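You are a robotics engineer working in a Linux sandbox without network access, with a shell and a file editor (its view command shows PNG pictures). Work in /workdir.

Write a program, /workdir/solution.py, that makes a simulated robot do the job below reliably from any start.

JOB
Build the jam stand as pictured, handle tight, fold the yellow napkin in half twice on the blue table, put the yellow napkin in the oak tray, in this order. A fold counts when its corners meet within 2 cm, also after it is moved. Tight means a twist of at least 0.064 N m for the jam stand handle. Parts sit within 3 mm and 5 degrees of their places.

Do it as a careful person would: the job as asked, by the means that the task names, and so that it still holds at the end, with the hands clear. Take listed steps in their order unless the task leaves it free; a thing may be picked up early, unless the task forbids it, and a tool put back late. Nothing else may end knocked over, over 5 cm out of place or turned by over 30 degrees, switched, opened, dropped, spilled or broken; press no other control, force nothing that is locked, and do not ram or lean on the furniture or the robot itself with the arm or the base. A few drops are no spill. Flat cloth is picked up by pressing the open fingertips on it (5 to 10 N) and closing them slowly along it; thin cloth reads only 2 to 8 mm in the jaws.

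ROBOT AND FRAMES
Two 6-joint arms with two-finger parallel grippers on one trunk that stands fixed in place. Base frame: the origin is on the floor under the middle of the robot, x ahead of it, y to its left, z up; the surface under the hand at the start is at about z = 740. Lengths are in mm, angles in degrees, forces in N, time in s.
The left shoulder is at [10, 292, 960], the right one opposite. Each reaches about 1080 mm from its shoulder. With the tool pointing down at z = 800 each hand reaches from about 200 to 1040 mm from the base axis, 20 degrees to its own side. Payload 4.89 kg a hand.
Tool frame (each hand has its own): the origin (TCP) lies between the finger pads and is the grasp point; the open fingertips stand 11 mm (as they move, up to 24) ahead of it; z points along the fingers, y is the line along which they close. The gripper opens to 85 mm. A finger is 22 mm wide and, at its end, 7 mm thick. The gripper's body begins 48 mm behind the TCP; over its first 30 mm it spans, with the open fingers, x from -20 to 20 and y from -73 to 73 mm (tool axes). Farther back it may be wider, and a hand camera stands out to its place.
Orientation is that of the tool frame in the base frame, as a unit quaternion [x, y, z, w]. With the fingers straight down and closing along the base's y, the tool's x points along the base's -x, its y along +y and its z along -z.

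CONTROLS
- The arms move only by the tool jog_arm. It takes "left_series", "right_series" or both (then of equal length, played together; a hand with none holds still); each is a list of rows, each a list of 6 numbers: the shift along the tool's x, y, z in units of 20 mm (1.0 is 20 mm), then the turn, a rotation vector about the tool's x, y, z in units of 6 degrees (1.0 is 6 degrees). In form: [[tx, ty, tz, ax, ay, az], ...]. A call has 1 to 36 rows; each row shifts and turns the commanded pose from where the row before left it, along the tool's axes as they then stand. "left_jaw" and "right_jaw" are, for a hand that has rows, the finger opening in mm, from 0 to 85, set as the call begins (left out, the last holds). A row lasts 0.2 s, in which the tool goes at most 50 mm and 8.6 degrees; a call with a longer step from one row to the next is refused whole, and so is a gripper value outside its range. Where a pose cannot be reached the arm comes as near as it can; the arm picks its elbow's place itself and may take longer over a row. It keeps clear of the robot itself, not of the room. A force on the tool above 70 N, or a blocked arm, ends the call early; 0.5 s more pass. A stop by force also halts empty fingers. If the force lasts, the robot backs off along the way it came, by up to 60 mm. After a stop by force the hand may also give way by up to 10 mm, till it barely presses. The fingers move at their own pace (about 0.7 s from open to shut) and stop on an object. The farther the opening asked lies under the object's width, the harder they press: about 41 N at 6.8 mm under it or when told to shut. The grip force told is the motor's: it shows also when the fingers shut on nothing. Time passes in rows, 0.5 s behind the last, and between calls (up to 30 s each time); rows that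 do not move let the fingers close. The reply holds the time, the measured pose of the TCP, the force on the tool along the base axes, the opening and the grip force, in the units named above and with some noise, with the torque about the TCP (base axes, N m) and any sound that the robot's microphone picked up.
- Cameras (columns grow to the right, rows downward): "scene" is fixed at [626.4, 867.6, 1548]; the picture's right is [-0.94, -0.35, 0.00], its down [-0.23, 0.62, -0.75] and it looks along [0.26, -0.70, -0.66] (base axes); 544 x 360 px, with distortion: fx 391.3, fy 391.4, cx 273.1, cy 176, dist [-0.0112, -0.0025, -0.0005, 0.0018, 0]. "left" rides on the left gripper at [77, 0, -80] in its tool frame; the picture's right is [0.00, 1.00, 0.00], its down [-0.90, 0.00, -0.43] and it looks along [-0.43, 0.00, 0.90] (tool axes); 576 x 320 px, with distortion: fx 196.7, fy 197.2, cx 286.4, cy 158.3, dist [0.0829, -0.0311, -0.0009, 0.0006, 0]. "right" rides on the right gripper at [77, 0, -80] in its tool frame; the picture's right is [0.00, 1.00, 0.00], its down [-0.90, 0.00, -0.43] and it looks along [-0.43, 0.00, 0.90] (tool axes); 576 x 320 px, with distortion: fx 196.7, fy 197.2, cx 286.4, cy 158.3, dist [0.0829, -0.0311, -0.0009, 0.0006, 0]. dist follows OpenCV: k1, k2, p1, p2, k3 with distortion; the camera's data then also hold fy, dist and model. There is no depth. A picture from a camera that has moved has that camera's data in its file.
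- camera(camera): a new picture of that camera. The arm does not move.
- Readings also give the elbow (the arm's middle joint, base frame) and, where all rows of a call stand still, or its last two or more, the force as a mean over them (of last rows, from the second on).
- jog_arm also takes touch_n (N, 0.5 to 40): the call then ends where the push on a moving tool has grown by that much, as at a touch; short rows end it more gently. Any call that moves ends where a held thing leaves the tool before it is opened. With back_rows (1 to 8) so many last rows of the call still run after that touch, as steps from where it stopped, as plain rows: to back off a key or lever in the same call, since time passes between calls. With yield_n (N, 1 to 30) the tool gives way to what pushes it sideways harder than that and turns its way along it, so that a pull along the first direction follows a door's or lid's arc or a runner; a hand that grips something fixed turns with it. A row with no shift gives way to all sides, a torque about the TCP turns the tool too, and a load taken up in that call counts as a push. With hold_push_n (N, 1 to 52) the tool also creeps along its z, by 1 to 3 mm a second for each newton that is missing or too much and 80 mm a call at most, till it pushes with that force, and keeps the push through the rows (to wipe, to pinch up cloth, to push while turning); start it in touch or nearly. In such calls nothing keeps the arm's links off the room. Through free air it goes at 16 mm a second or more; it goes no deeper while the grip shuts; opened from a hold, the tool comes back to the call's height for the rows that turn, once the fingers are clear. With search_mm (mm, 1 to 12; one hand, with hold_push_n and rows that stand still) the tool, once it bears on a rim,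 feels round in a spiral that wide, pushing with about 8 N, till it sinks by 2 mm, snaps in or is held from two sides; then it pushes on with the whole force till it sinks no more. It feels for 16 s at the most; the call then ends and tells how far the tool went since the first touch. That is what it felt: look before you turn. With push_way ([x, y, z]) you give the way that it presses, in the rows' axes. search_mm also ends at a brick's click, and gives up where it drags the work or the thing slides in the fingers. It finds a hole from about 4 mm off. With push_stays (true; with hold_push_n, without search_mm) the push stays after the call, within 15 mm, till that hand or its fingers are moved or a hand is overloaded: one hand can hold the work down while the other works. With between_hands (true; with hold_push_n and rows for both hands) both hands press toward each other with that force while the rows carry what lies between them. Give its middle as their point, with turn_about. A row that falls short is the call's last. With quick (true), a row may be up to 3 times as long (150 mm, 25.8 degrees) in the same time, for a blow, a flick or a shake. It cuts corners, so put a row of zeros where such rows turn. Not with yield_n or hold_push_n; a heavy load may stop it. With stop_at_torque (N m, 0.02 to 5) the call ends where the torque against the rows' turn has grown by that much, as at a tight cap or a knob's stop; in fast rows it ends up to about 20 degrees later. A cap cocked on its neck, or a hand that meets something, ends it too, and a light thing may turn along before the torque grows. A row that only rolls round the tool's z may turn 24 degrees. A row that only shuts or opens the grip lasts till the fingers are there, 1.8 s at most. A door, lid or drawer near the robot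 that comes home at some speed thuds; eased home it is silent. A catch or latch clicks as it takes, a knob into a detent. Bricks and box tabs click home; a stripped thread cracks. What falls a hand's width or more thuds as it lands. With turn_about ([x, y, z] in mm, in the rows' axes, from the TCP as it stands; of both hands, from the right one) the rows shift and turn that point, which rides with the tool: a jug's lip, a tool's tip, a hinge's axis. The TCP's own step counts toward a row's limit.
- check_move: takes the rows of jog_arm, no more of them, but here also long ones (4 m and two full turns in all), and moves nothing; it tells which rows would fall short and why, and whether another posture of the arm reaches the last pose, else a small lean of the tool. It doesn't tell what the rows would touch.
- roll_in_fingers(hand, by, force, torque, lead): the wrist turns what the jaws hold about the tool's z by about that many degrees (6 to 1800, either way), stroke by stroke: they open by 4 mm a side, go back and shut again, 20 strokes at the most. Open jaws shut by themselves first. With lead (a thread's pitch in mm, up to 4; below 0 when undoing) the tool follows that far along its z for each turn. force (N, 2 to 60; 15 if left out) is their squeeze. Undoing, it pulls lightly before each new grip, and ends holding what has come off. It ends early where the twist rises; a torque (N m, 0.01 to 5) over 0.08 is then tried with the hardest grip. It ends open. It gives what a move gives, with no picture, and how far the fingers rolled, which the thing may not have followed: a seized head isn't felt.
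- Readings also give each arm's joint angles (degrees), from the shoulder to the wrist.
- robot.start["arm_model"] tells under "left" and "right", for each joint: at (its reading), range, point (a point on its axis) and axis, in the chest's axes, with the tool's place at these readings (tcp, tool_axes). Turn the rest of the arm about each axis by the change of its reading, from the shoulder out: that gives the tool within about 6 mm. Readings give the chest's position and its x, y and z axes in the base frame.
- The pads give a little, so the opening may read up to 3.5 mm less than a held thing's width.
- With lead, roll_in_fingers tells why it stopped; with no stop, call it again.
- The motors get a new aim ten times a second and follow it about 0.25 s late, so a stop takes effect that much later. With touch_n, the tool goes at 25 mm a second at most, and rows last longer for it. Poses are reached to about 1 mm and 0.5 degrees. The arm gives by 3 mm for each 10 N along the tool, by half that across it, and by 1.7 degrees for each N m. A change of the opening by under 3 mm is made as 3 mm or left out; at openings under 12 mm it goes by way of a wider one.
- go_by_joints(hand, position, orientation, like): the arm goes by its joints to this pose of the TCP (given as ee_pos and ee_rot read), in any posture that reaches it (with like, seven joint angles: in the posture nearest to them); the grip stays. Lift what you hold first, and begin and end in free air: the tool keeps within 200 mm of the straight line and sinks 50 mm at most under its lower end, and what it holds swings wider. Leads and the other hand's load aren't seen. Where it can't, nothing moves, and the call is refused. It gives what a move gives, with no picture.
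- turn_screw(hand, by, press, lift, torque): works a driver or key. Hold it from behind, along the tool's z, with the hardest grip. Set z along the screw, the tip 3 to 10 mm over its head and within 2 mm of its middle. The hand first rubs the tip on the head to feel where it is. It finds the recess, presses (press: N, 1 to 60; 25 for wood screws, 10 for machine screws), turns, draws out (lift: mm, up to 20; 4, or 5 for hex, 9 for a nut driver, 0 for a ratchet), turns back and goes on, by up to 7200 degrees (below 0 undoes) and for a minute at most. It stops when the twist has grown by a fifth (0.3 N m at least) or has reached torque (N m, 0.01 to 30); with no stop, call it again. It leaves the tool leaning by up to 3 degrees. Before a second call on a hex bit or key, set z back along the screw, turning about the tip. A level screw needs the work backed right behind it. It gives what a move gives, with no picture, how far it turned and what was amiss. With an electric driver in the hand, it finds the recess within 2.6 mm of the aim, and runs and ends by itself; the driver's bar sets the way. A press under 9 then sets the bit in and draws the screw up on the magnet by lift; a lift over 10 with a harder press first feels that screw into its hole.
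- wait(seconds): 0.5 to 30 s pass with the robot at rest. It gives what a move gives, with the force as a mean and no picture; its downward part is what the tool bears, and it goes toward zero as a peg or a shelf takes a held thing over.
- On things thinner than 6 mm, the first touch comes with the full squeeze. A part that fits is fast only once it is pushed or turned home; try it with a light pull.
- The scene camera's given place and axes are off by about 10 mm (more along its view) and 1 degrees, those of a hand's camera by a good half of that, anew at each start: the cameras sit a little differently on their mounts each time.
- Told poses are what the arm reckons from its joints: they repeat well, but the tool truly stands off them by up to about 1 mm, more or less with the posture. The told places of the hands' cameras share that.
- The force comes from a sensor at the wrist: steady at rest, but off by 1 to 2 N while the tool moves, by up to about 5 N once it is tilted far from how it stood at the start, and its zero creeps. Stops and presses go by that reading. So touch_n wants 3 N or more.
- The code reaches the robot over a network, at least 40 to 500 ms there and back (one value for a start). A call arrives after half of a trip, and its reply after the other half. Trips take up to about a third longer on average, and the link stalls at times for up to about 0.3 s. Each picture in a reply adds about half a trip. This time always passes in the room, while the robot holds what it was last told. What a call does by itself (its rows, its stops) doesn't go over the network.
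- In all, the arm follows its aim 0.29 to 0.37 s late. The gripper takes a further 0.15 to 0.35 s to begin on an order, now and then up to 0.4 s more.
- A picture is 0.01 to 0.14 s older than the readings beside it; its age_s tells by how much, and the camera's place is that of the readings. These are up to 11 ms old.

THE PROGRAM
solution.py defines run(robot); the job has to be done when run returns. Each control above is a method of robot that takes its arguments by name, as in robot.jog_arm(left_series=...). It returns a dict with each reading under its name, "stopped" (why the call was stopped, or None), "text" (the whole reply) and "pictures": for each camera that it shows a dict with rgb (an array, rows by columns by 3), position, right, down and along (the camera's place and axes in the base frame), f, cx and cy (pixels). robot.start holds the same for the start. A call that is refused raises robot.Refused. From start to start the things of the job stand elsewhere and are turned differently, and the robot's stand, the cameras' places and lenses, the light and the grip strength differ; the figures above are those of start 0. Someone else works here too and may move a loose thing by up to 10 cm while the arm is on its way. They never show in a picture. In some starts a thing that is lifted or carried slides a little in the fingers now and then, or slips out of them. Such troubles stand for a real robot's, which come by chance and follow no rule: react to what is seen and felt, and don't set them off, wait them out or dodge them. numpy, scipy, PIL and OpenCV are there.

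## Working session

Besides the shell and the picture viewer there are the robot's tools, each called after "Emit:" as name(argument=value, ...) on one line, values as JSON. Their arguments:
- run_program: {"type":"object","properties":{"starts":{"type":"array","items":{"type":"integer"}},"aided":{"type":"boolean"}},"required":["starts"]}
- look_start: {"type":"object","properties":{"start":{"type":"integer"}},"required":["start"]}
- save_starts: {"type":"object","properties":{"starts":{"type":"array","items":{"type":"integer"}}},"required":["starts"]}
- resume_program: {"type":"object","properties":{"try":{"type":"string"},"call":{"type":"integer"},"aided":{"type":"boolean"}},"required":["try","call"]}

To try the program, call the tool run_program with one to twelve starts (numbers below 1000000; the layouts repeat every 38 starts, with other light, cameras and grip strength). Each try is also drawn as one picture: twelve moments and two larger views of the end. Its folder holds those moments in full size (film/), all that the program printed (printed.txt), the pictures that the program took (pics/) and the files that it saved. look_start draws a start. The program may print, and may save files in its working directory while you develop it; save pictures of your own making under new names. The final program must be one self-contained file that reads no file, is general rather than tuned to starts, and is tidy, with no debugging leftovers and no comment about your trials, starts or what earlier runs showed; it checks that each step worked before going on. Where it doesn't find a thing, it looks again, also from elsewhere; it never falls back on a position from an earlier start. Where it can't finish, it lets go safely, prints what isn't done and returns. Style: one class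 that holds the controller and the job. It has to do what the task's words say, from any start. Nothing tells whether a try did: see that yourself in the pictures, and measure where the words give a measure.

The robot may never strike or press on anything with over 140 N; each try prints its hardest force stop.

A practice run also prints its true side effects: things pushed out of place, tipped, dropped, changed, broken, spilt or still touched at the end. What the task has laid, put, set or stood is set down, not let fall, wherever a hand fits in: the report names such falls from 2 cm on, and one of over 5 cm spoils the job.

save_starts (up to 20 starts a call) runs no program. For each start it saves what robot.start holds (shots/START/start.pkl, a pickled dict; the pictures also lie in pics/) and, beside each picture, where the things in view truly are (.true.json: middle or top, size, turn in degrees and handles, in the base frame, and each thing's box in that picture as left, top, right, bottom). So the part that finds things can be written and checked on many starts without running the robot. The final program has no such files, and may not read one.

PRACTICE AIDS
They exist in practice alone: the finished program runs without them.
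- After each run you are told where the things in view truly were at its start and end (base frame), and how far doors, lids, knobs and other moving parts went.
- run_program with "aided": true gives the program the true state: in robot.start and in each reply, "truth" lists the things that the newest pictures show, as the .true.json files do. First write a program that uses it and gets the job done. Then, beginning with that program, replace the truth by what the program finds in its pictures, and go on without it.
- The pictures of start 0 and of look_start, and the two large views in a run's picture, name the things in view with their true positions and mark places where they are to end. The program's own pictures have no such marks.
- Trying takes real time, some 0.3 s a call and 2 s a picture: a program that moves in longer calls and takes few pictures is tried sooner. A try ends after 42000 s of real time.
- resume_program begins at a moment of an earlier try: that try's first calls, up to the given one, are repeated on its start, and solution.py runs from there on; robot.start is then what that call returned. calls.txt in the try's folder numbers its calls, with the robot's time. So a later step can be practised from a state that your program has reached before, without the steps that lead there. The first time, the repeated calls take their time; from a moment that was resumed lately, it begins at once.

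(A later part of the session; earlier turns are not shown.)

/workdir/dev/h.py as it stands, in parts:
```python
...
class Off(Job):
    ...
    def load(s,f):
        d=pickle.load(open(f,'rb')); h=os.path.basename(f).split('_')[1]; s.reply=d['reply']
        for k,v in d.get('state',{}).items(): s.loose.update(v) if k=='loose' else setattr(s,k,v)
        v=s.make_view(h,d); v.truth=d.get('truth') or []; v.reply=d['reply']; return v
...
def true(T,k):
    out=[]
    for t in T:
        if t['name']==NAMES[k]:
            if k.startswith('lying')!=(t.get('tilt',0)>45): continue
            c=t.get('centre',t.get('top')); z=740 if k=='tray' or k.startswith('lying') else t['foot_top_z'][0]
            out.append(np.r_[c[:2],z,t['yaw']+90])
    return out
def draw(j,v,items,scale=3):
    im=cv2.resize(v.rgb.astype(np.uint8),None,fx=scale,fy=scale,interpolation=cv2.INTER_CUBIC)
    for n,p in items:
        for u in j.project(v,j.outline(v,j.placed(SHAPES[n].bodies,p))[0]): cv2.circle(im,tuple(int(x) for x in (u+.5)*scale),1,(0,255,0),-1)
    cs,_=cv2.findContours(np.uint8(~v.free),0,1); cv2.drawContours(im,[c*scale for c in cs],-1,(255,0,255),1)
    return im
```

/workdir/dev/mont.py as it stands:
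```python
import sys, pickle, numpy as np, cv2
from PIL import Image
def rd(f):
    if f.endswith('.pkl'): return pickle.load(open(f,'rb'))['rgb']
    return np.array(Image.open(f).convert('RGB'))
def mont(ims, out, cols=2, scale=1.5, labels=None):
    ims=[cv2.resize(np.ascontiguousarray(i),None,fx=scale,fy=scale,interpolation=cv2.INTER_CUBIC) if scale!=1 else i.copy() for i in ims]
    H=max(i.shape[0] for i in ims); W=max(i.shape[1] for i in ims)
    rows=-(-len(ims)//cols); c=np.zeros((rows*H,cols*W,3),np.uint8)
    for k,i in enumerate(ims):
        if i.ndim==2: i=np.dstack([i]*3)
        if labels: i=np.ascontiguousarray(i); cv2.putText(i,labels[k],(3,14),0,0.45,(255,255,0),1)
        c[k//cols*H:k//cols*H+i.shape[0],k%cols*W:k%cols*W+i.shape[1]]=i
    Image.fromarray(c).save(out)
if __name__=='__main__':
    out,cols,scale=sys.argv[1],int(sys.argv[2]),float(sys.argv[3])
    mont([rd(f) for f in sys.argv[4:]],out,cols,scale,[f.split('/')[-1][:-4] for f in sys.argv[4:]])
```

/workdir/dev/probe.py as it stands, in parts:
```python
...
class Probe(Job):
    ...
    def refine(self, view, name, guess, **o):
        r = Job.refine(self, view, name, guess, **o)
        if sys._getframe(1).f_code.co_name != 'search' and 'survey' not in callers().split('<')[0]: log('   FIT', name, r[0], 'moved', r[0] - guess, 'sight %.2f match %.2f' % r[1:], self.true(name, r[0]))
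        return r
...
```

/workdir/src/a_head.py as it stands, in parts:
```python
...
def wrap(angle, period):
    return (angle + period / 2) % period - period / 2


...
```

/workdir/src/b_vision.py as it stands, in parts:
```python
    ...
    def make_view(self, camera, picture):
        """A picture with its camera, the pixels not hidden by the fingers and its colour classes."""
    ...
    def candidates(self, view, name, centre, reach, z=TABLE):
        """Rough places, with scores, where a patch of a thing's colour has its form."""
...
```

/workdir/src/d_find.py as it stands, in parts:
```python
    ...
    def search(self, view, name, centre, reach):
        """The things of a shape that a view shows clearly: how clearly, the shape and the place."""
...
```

```bash
cd /workdir/dev; cat > v12.py <<'E'
from h import *
import json,time
E=[]
for n in range(40):
    st=pickle.load(open(f'/workdir/shots/{n}/start.pkl','rb')); j=Off(); j.reply=st
    v=j.make_view('scene',st['pictures']['scene'])
    d=json.load(open(glob.glob(f'/workdir/shots/{n}/pics/*scene.true.json')[0])); d=d if isinstance(d,list) else d['things']
    T=true(d,'tray'); t0=time.time()
    c=j.candidates(v,'tray',np.array([850,400.]),250)
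    r=[(round(s,2),)+j.refine(v,'tray',g) for g,s in c]
    f=j.search(v,'tray',(850,400),250)
    print(n,len(f),[(s,(p-T[0])[:2].round(),round(wrap(p[3]-T[0][3],90),1),round(si,2),round(m,2)) for s,p,si,m in r] if T else 'no truth',v.eye.round(),round(time.time()-t0,1))
E
python v12.py 2>&1 | sed 's/np.float[0-9]*//g; s/array//g'
```

```text
0 1 [((0.92), ([-15.,  -0.]), (0.0), (0.98), (0.93)), ((0.47), ([39.,  3.]), (0.5), (1.0), (0.36)), ((0.46), ([-59.,  -3.]), (0.4), (0.92), (0.39)), ((0.46), ([-13., -42.]), (0.2), (1.0), (0.38))] [ 626.  868. 1548.] 0.5
1 1 [((0.8), ([17., 50.]), (-0.1), (1.0), (0.66)), ((0.5), ([ 16., -18.]), (-0.2), (1.0), (0.31)), ((0.46), ([67., 31.]), (7.0), (1.0), 0.0), ((0.45), ([18., 92.]), (-0.4), (1.0), (0.36))] [ 183. -778. 1651.] 0.5
2 1 [((0.89), ([ 56., -27.]), (-0.4), (1.0), (0.9)), ((0.51), ([ -4., -13.]), (-0.8), (1.0), (0.34)), ((0.47), ([101., -37.]), (-1.0), (1.0), (0.36)), ((0.43), ([68., 30.]), (-0.3), (1.0), (0.38))] [ 386.  839. 1979.] 0.5
3 1 [((0.9), ([16.,  1.]), (-0.2), (0.98), (0.82)), ((0.46), ([78.,  0.]), (-1.0), (1.0), (0.33)), ((0.45), ([-29.,   3.]), (-0.5), (0.91), (0.37)), ((0.45), ([ 15., -52.]), (-0.1), (1.0), (0.4))] [ 647.  804. 1565.] 0.5
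4 1 [((0.88), ([-15., -10.]), (1.1), (0.92), (1.0)), ((0.47), ([-20.,  42.]), (0.9), (0.69), (0.55)), ((0.47), ([-12., -48.]), (1.0), (1.0), (0.4)), ((0.46), ([28., -6.]), (1.1), (0.98), (0.35))] [ 514.  651. 1662.] 0.4
5 0 [((0.92), ([-2., -6.]), (0.9), (1.0), (0.48)), ((0.5), ([-56., -32.]), (1.4), (1.0), (0.2)), ((0.47), ([53., 21.]), (1.1), (1.0), (0.19)), ((0.47), ([-15.,  31.]), (0.1), (1.0), (0.32))] [ 603. -769. 1524.] 0.3
6 1 [((0.91), ([2., 8.]), (0.1), (1.0), (0.74)), ((0.49), ([-59., -10.]), (-0.1), (1.0), (0.3)), ((0.47), ([ 15., -37.]), (0.0), (1.0), (0.38)), ((0.46), ([63., 24.]), (-0.1), (1.0), (0.3))] [ 589.  142. 1950.] 0.3
7 1 [((0.9), ([ 2., -6.]), (-0.2), (1.0), (0.97)), ((0.49), ([ 2., 32.]), (-0.7), (1.0), (0.37)), ((0.48), ([  3., -88.]), (-0.2), (1.0), (0.28)), ((0.46), ([52., -6.]), (-0.5), (1.0), (0.38))] [ 540. -631. 1614.] 0.3
8 1 [((0.94), ([27., -2.]), (1.1), (1.0), (0.89)), ((0.49), ([26., 52.]), (1.8), (1.0), (0.34)), ((0.48), ([73., -2.]), (0.6), (1.0), (0.38)), ((0.48), ([-28.,  -2.]), (0.9), (1.0), (0.37))] [ 390. 1166. 1612.] 0.3
9 0 [] [   54. -1219.  1990.] 0.3
10 1 [((0.9), ([ 9., 17.]), (0.4), (1.0), (0.97)), ((0.46), ([-28.,  28.]), (0.5), (0.96), (0.39)), ((0.46), ([55.,  5.]), (0.5), (1.0), (0.35)), ((0.45), ([21., 60.]), (0.1), (0.93), (0.41))] [ 477.  861. 1978.] 0.3
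11 1 [((0.89), ([-20., -18.]), (1.3), (1.0), (0.8)), ((0.47), ([-90., -33.]), (1.2), (1.0), (0.2)), ((0.46), ([-26.,  23.]), (1.3), (1.0), (0.35)), ((0.46), ([ 27., -17.]), (-0.1), (1.0), (0.2))] [ 557. -571. 1661.] 0.4
12 1 [((0.92), ([-10.,   1.]), (0.7), (1.0), (0.84)), ((0.48), ([40., 13.]), (1.0), (1.0), (0.38)), ((0.46), ([-75., -14.]), (1.3), (0.97), (0.39)), ((0.44), ([-19.,  43.]), (0.6), (0.74), (0.51))] [ 570.  821. 1552.] 0.4
13 1 [((0.88), ([13., 26.]), (2.3), (1.0), (0.93)), ((0.5), ([ 20., -34.]), (0.8), (1.0), (0.29)), ((0.49), ([ 8., 63.]), (0.8), (1.0), (0.35)), ((0.45), ([71., 15.]), (0.0), (1.0), 0.0)] [ 578. -645. 1657.] 0.3
14 1 [((0.89), ([-14.,  -1.]), (0.6), (1.0), (0.72)), ((0.47), ([-55.,  -9.]), (0.8), (0.99), (0.37)), ((0.46), ([48.,  6.]), (0.5), (1.0), (0.32)), ((0.44), ([ -8., -43.]), (0.5), (1.0), (0.38))] [ 634.  811. 1653.] 0.3
15 0 [] [ 536. -840. 1420.] 0.3
16 1 [((0.93), ([19.,  3.]), (-0.2), (1.0), (1.0)), ((0.49), ([-17.,   7.]), (-0.3), (0.99), (0.38)), ((0.47), ([63., -3.]), (-0.4), (1.0), (0.38)), ((0.46), ([ 13., -40.]), (-0.2), (1.0), (0.38))] [ 474.  807. 1998.] 0.5
17 1 [((0.91), ([25.,  9.]), (1.2), (0.97), (0.92)), ((0.5), ([75., 17.]), (1.0), (1.0), (0.37)), ((0.47), ([-32.,  -1.]), (1.0), (0.92), (0.36)), ((0.46), ([ 33., -35.]), (1.1), (1.0), (0.5))] [ 471.  651. 1690.] 0.5
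18 0 [((0.66), ([-4.,  7.]), (0.7), (1.0), (0.65)), ((0.49), ([-2., 67.]), (1.2), (1.0), (0.35)), ((0.38), ([-68.,  22.]), (-10.2), (1.0), (0.16)), ((0.31), ([43., 21.]), (-23.8), (1.0), (0.17))] [  290. -1275.  2025.] 0.4
19 1 [((0.94), ([ 8., 20.]), (-0.1), (1.0), (0.78)), ((0.51), ([-61.,  49.]), (0.4), (0.97), (0.29)), ((0.47), ([56., -2.]), (0.3), (1.0), (0.28)), ((0.45), ([29., 66.]), (-0.3), (1.0), (0.42))] [ 173.  710. 1419.] 0.3
20 1 [((0.71), ([11., 34.]), (-0.9), (1.0), (0.71)), ((0.47), ([43., 41.]), (7.4), (1.0), (0.24)), ((0.46), ([ 36., -37.]), (6.0), (1.0), 0.0), ((0.37), ([-25., -37.]), (-6.0), (1.0), 0.0)] [ 511. -700. 1612.] 0.3
21 0 [((0.83), ([7., 6.]), (0.1), (1.0), (0.36)), ((0.49), ([ 9., 41.]), (-0.2), (1.0), (0.33)), ((0.48), ([  4., -50.]), (0.4), (1.0), (0.25)), ((0.41), ([-56.,  -4.]), (3.0), (1.0), 0.0)] [ 510. -713. 1561.] 0.3
22 1 [((0.91), ([3., 1.]), (0.4), (1.0), (0.99)), ((0.48), ([-57.,  -7.]), (0.3), (1.0), (0.35)), ((0.47), ([-5., 59.]), (0.5), (1.0), (0.35)), ((0.47), ([54.,  8.]), (0.2), (1.0), (0.35))] [ 220. 1025. 1740.] 0.3
23 1 [((0.91), ([8., 5.]), (0.0), (1.0), (0.76)), ((0.48), ([-49.,   4.]), (-0.0), (0.99), (0.35)), ((0.47), ([54.,  2.]), (-0.1), (1.0), (0.38)), ((0.46), ([ 9., 58.]), (-0.1), (0.96), (0.43))] [ 291.  716. 2032.] 0.3
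24 0 [((0.75), ([19., -8.]), (0.1), (1.0), (0.28)), ((0.5), ([16., 51.]), (0.8), (1.0), (0.25)), ((0.47), ([ 23., -69.]), (0.3), (1.0), (0.28)), ((0.38), ([64., 12.]), (-38.1), (1.0), (0.16))] [ 440. -789. 1471.] 0.3
25 1 [((0.9), ([-21.,   3.]), (-0.0), (0.96), (0.77)), ((0.48), ([35.,  7.]), (0.1), (1.0), (0.36)), ((0.46), ([-16., -37.]), (-0.0), (1.0), (0.38)), ((0.44), ([-82.,  -4.]), (0.0), (0.86), (0.2))] [ 607.  817. 1604.] 0.4
26 1 [((0.93), ([-4., 15.]), (1.4), (0.93), (0.75)), ((0.48), ([-48.,  28.]), (1.4), (0.83), (0.39)), ((0.48), ([40.,  3.]), (1.4), (1.0), (0.33)), ((0.45), ([11., 56.]), (1.5), (0.86), (0.45))] [ 450.  642. 1735.] 0.3
27 1 [((0.9), ([5., 0.]), (1.3), (1.0), (0.96)), ((0.48), ([ 4., 40.]), (0.9), (1.0), (0.36)), ((0.48), ([  8., -61.]), (1.0), (1.0), (0.3)), ((0.47), ([68.,  2.]), (1.0), (1.0), (0.39))] [ 454. -586. 1695.] 0.3
28 1 [((0.85), ([-10., -24.]), (0.3), (1.0), (0.61)), ((0.47), ([ -8., -12.]), (0.2), (1.0), (0.34)), ((0.45), ([ -25., -111.]), (0.3), (1.0), (0.26)), ((0.44), ([ 41., -60.]), (-2.0), (1.0), 0.0)] [ 460. -784. 1490.] 0.3
29 1 [((0.79), ([-20.,  37.]), (-0.7), (1.0), (0.97)), ((0.51), ([-11., -21.]), (-0.7), (1.0), (0.3)), ((0.49), ([-25.,  73.]), (-1.0), (1.0), (0.35)), ((0.38), ([40., 29.]), (-3.0), (1.0), 0.0)] [ 581. -603. 1694.] 0.3
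30 1 [((0.9), ([ 5., -3.]), (-0.2), (0.98), (0.98)), ((0.47), ([-34.,   8.]), (-0.4), (0.89), (0.4)), ((0.46), ([ 49., -16.]), (-0.3), (1.0), (0.35)), ((0.44), ([18., 40.]), (-0.3), (0.88), (0.43))] [ 564.  871. 1578.] 0.3
31 0 [] [   50. -1178.  2026.] 0.3
32 1 [((0.9), ([-5., -9.]), (-0.7), (1.0), (0.98)), ((0.48), ([-46., -14.]), (-0.7), (1.0), (0.37)), ((0.47), ([45., -2.]), (-0.6), (1.0), (0.37)), ((0.42), ([  1., -60.]), (-0.7), (1.0), (0.35))] [ 620.  756. 1606.] 0.3
33 0 [((0.56), ([36., 37.]), (6.5), (1.0), (0.11)), ((0.47), ([80., 84.]), (-41.4), (1.0), (0.12)), ((0.43), ([ 69., -20.]), (-13.2), (1.0), (0.14)), ((0.4), ([25., 89.]), (0.1), (1.0), (0.41))] [  418. -1132.  1598.] 0.3
34 1 [((0.91), ([ 7., 11.]), (-0.1), (1.0), (1.0)), ((0.48), ([52., -5.]), (-0.1), (1.0), (0.35)), ((0.46), ([-34.,  27.]), (-0.1), (0.98), (0.37)), ((0.45), ([-12., -41.]), (-0.1), (1.0), (0.39))] [ 609.  359. 1914.] 0.3
35 1 [((0.9), ([-1.,  1.]), (-1.4), (1.0), (0.97)), ((0.49), ([-42.,   7.]), (-1.3), (1.0), (0.35)), ((0.46), ([54., -4.]), (-0.9), (1.0), (0.16)), ((0.45), ([ 7., 51.]), (-1.5), (0.98), (0.38))] [ 202. 1068. 1607.] 0.3
36 1 [((0.91), ([15.,  4.]), (0.1), (1.0), (0.99)), ((0.48), ([-24.,  -6.]), (-0.1), (1.0), (0.37)), ((0.46), ([63., 17.]), (-0.1), (1.0), (0.36)), ((0.45), ([ 28., -43.]), (0.2), (1.0), (0.37))] [ 242.  662. 2033.] 0.3
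37 1 [((0.8), ([-25., -18.]), (0.3), (1.0), (0.61)), ((0.48), ([-46., -78.]), (0.1), (1.0), (0.29)), ((0.46), ([ 62., -50.]), (-2.6), (1.0), (0.15)), ((0.39), ([-78.,  -0.]), (0.7), (1.0), (0.16))] [ 223. -821. 2109.] 0.3
38 1 [((0.93), ([ 6., -4.]), (-1.2), (0.98), (0.95)), ((0.48), ([62., -2.]), (-1.2), (1.0), (0.36)), ((0.47), ([-38.,  -5.]), (-1.2), (0.92), (0.39)), ((0.47), ([ 5., 37.]), (-1.0), (0.88), (0.45))] [ 465.  729. 1654.] 0.3
39 0 [((0.57), ([ 2., 16.]), (-0.5), (1.0), (0.68)), ((0.5), ([68.,  8.]), (13.2), (1.0), (0.1)), ((0.41), ([46., 52.]), (13.0), (1.0), 0.0), ((0.33), ([ 28., -57.]), (13.0), (1.0), 0.0)] [ 513. -663. 1600.] 0.3
```

```bash
cd /workdir; grep -h -A2 "LOOK right inspect" runs/019_*/log.txt | grep FIT | grep -v "FIT base" | sort | cut -c1-170; cd dev; python - <<'E'
from h import *
from mont import mont
ims=[]
for f in sorted(glob.glob('/workdir/runs/019_*/p*inspect-fit_spoon*'))[:4]+sorted(glob.glob('/workdir/runs/019_*/p*survey-fit_spoon*'))[:2]:
    j=Off(); v=j.load(f)
    T=true(v.truth,'spoon')
    ims.append(draw(j,v,[('spoon',t) for t in T],2)[:,250:900])
mont(ims,'/workdir/view/a.png',3,1)
E
```

```text
   FIT lid [ 668.8 -246.6  805.2    2.6] moved [-0.1  1.4 -1.8  0. ] sight 0.92 match 1.00 off [-0.2 -0.6] yaw 42.6 z [807.0, 836.0] tilt 0
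   FIT lid [ 673.7 -219.8  806.5    4.8] moved [ 0.4  1.1 -0.5  0. ] sight 0.88 match 1.00 off [-0.3  1.2] yaw 44.8 z [807.0, 836.0] tilt 0
   FIT lid [ 673.9 -350.4  809.2    3.2] moved [ 0.3 -0.   2.2 -0. ] sight 0.89 match 0.96 off [-0.1  0.6] yaw -14.8 z [806.0, 843.0] tilt 7
   FIT lid [ 677.  -237.3  806.1    2.8] moved [-0.   0.3 -0.9  0. ] sight 0.87 match 1.00 off [-1.   0.7] yaw 11.8 z [807.0, 836.0] tilt 0
   FIT lid [ 680.7 -326.4  806.2   -0.5] moved [-0.1 -1.2 -0.8 -0. ] sight 0.88 match 1.00 off [-0.3 -0.4] yaw -61.5 z [807.0, 836.0] tilt 0
   FIT lid [ 681.1 -220.9  806.    -0.4] moved [-0.3  0.9 -1.  -0. ] sight 0.87 match 1.00 off [-0.9 -0.9] yaw 56.6 z [807.0, 836.0] tilt 0
   FIT lid [ 681.7 -326.2  805.9    4.5] moved [-0.  -1.8 -1.1  0. ] sight 0.92 match 1.00 off [-0.3  0.8] yaw 89.5 z [807.0, 836.0] tilt 0
   FIT lid [ 682.7 -342.3  806.1    2.3] moved [ 0.5 -2.  -0.9 -0. ] sight 0.92 match 1.00 off [-1.3  0.7] yaw -15.7 z [807.0, 836.0] tilt 0
   FIT lid [ 687.4 -368.6  805.8   -0.7] moved [ 0.1 -1.  -1.2  0. ] sight 0.93 match 1.00 off [0.4 0.4] yaw 62.3 z [807.0, 836.0] tilt 0
   FIT lid [ 689.  -264.3  806.    -1.3] moved [ 0.3  1.1 -1.   0. ] sight 0.91 match 1.00 off [-0.  -0.3] yaw 62.7 z [807.0, 836.0] tilt 0
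   FIT lid [ 690.6 -326.   809.5   -2.5] moved [-0.3  0.1  2.5 -0. ] sight 0.84 match 0.92 off [-1.4  2. ] yaw -74.5 z [806.0, 843.0] tilt 7
   FIT lid [ 695.2 -221.7  806.1   -1.8] moved [ 0.4  1.3 -0.9  0. ] sight 0.88 match 1.00 off [-1.8  1.3] yaw 45.2 z [807.0, 836.0] tilt 0
   FIT marmalade [ 668.4 -244.8  755.     2.3] moved [-0.4  3.2  2.  -0. ] sight 1.00 match 0.93 off [-0.6  1.2] yaw 48.3 z [753.0, 813.0] tilt 0
   FIT marmalade [ 672.9 -217.5  756.     4.9] moved [-1.   4.1  3.   0. ] sight 1.00 match 0.87 off [-0.1  1.5] yaw 71.9 z [753.0, 813.0] tilt 0
   FIT marmalade [ 677.4 -235.2  755.7    3.5] moved [ 0.5  2.7  2.7 -0. ] sight 1.00 match 0.99 off [-0.6  1.8] yaw 31.5 z [753.0, 813.0] tilt 0
   FIT marmalade [ 681.3 -220.   755.2    0.7] moved [-0.   2.6  2.2  0. ] sight 1.00 match 0.91 off [-0.7 -0. ] yaw 40.7 z [753.0, 813.0] tilt 0
   FIT marmalade [ 688.6 -261.9  755.3   -0.9] moved [-0.3  3.4  2.3  0. ] sight 1.00 match 0.95 off [0.6 1.1] yaw 16.1 z [753.0, 813.0] tilt 0
   FIT marmalade [ 695.1 -220.3  755.4   -2.1] moved [0.  2.8 2.4 0. ] sight 1.00 match 0.98 off [-0.9  2.7] yaw 46.9 z [753.0, 813.0] tilt 0
   FIT raspberry [ 673.1 -353.8  754.7    2.9] moved [-0.5 -3.8  1.7  0. ] sight 1.00 match 0.92 off [ 0.1 -0.8] yaw -46.1 z [753.0, 813.0] tilt 0
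   FIT raspberry [ 681.  -328.3  754.8    0. ] moved [-0.3 -3.2  1.8  0. ] sight 1.00 match 0.78 off [-0.  -1.3] yaw -29.0 z [753.0, 813.0] tilt 0
   FIT raspberry [ 681.1 -327.4  755.5    4.5] moved [-0.5 -3.3  2.5  0. ] sight 1.00 match 0.88 off [ 0.1 -0.4] yaw -27.5 z [753.0, 813.0] tilt 0
   FIT raspberry [ 682.2 -340.2  751.2    2.8] moved [-0.1  0.6 -1.8 -0. ] sight 1.00 match 0.54 off [-0.8  2.8] yaw -56.2 z [753.0, 813.0] tilt 0
   FIT raspberry [ 686.1 -370.7  754.8   -0.7] moved [-1.  -3.1  1.8  0. ] sight 1.00 match 0.94 off [0.1 0.3] yaw -46.7 z [753.0, 813.0] tilt 0
   FIT raspberry [ 690.7 -329.1  755.5   -2.4] moved [-0.2 -3.   2.5  0. ] sight 1.00 match 0.85 off [-1.3 -0.1] yaw -47.4 z [753.0, 813.0] tilt 0
   FIT spoon [ 642.6 -300.2  746.7    3. ] moved [ 2.4  0.1  0.7 -0. ] sight 0.70 match 0.53 off [ 3.6 -0.2] yaw -1.0 z [746.0, 862.0] tilt 1
   FIT spoon [ 645.2 -291.2  746.3    3.4] moved [-3.9  0.6  0.3  0. ] sight 0.81 match 0.77 off [-3.8  0.8] yaw -0.6 z [746.0, 862.0] tilt 0
   FIT spoon [ 648.8 -275.   746.3    4.7] moved [ 2.1 -0.7  0.3  0. ] sight 0.71 match 0.57 off [2.8 1. ] yaw 0.7 z [746.0, 862.0] tilt 0
   FIT spoon [ 652.4 -273.5  746.7    0.1] moved [ 1.8 -0.1  0.7 -0. ] sight 0.73 match 0.57 off [ 2.4 -0.5] yaw 0.1 z [746.0, 862.0] tilt 1
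   FIT spoon [ 659.7 -315.6  746.5   -0.7] moved [2.  2.2 0.5 0. ] sight 0.69 match 0.63 off [4.7 0.4] yaw 0.3 z [746.0, 862.0] tilt 0
   FIT spoon [ 664.6 -274.2  746.6   -2.1] moved [ 2.6 -0.6  0.6  0. ] sight 0.65 match 0.57 off [2.6 0.8] yaw -0.1 z [746.0, 862.0] tilt 0
   FIT spoon [ 703.3 -297.   746.     3. ] moved [0. 0. 0. 0.] sight 0.00 match 0.00 off [0.3 1. ] yaw -0.0 z [746.0, 862.0] tilt 0
   FIT spoon [ 708.  -271.2  745.6    4.7] moved [-1.4 -0.6 -0.4 -0. ] sight 0.35 match 0.96 off [-2.  -0.2] yaw -0.3 z [746.0, 862.0] tilt 0
   FIT spoon [ 710.  -288.   745.3    2.9] moved [-2.1 -0.5 -0.7 -0. ] sight 0.36 match 1.00 off [-2.  0.] yaw -0.1 z [746.0, 862.0] tilt 0
   FIT spoon [ 711.9 -273.   745.    -0. ] moved [-1.3  0.5 -1.   0. ] sight 0.32 match 0.95 off [-2.1  0. ] yaw -1.0 z [746.0, 862.0] tilt 0
   FIT spoon [ 719.  -316.4  744.4   -0.9] moved [-1.3  0.3 -1.6 -0. ] sight 0.00 match 0.00 off [-0.   0.6] yaw 0.1 z [746.0, 862.0] tilt 0
   FIT spoon [ 723.7 -276.2  745.3   -2.2] moved [-1.4 -0.6 -0.7 -0. ] sight 0.33 match 1.00 off [-2.3  0.8] yaw -0.2 z [746.0, 862.0] tilt 0
```

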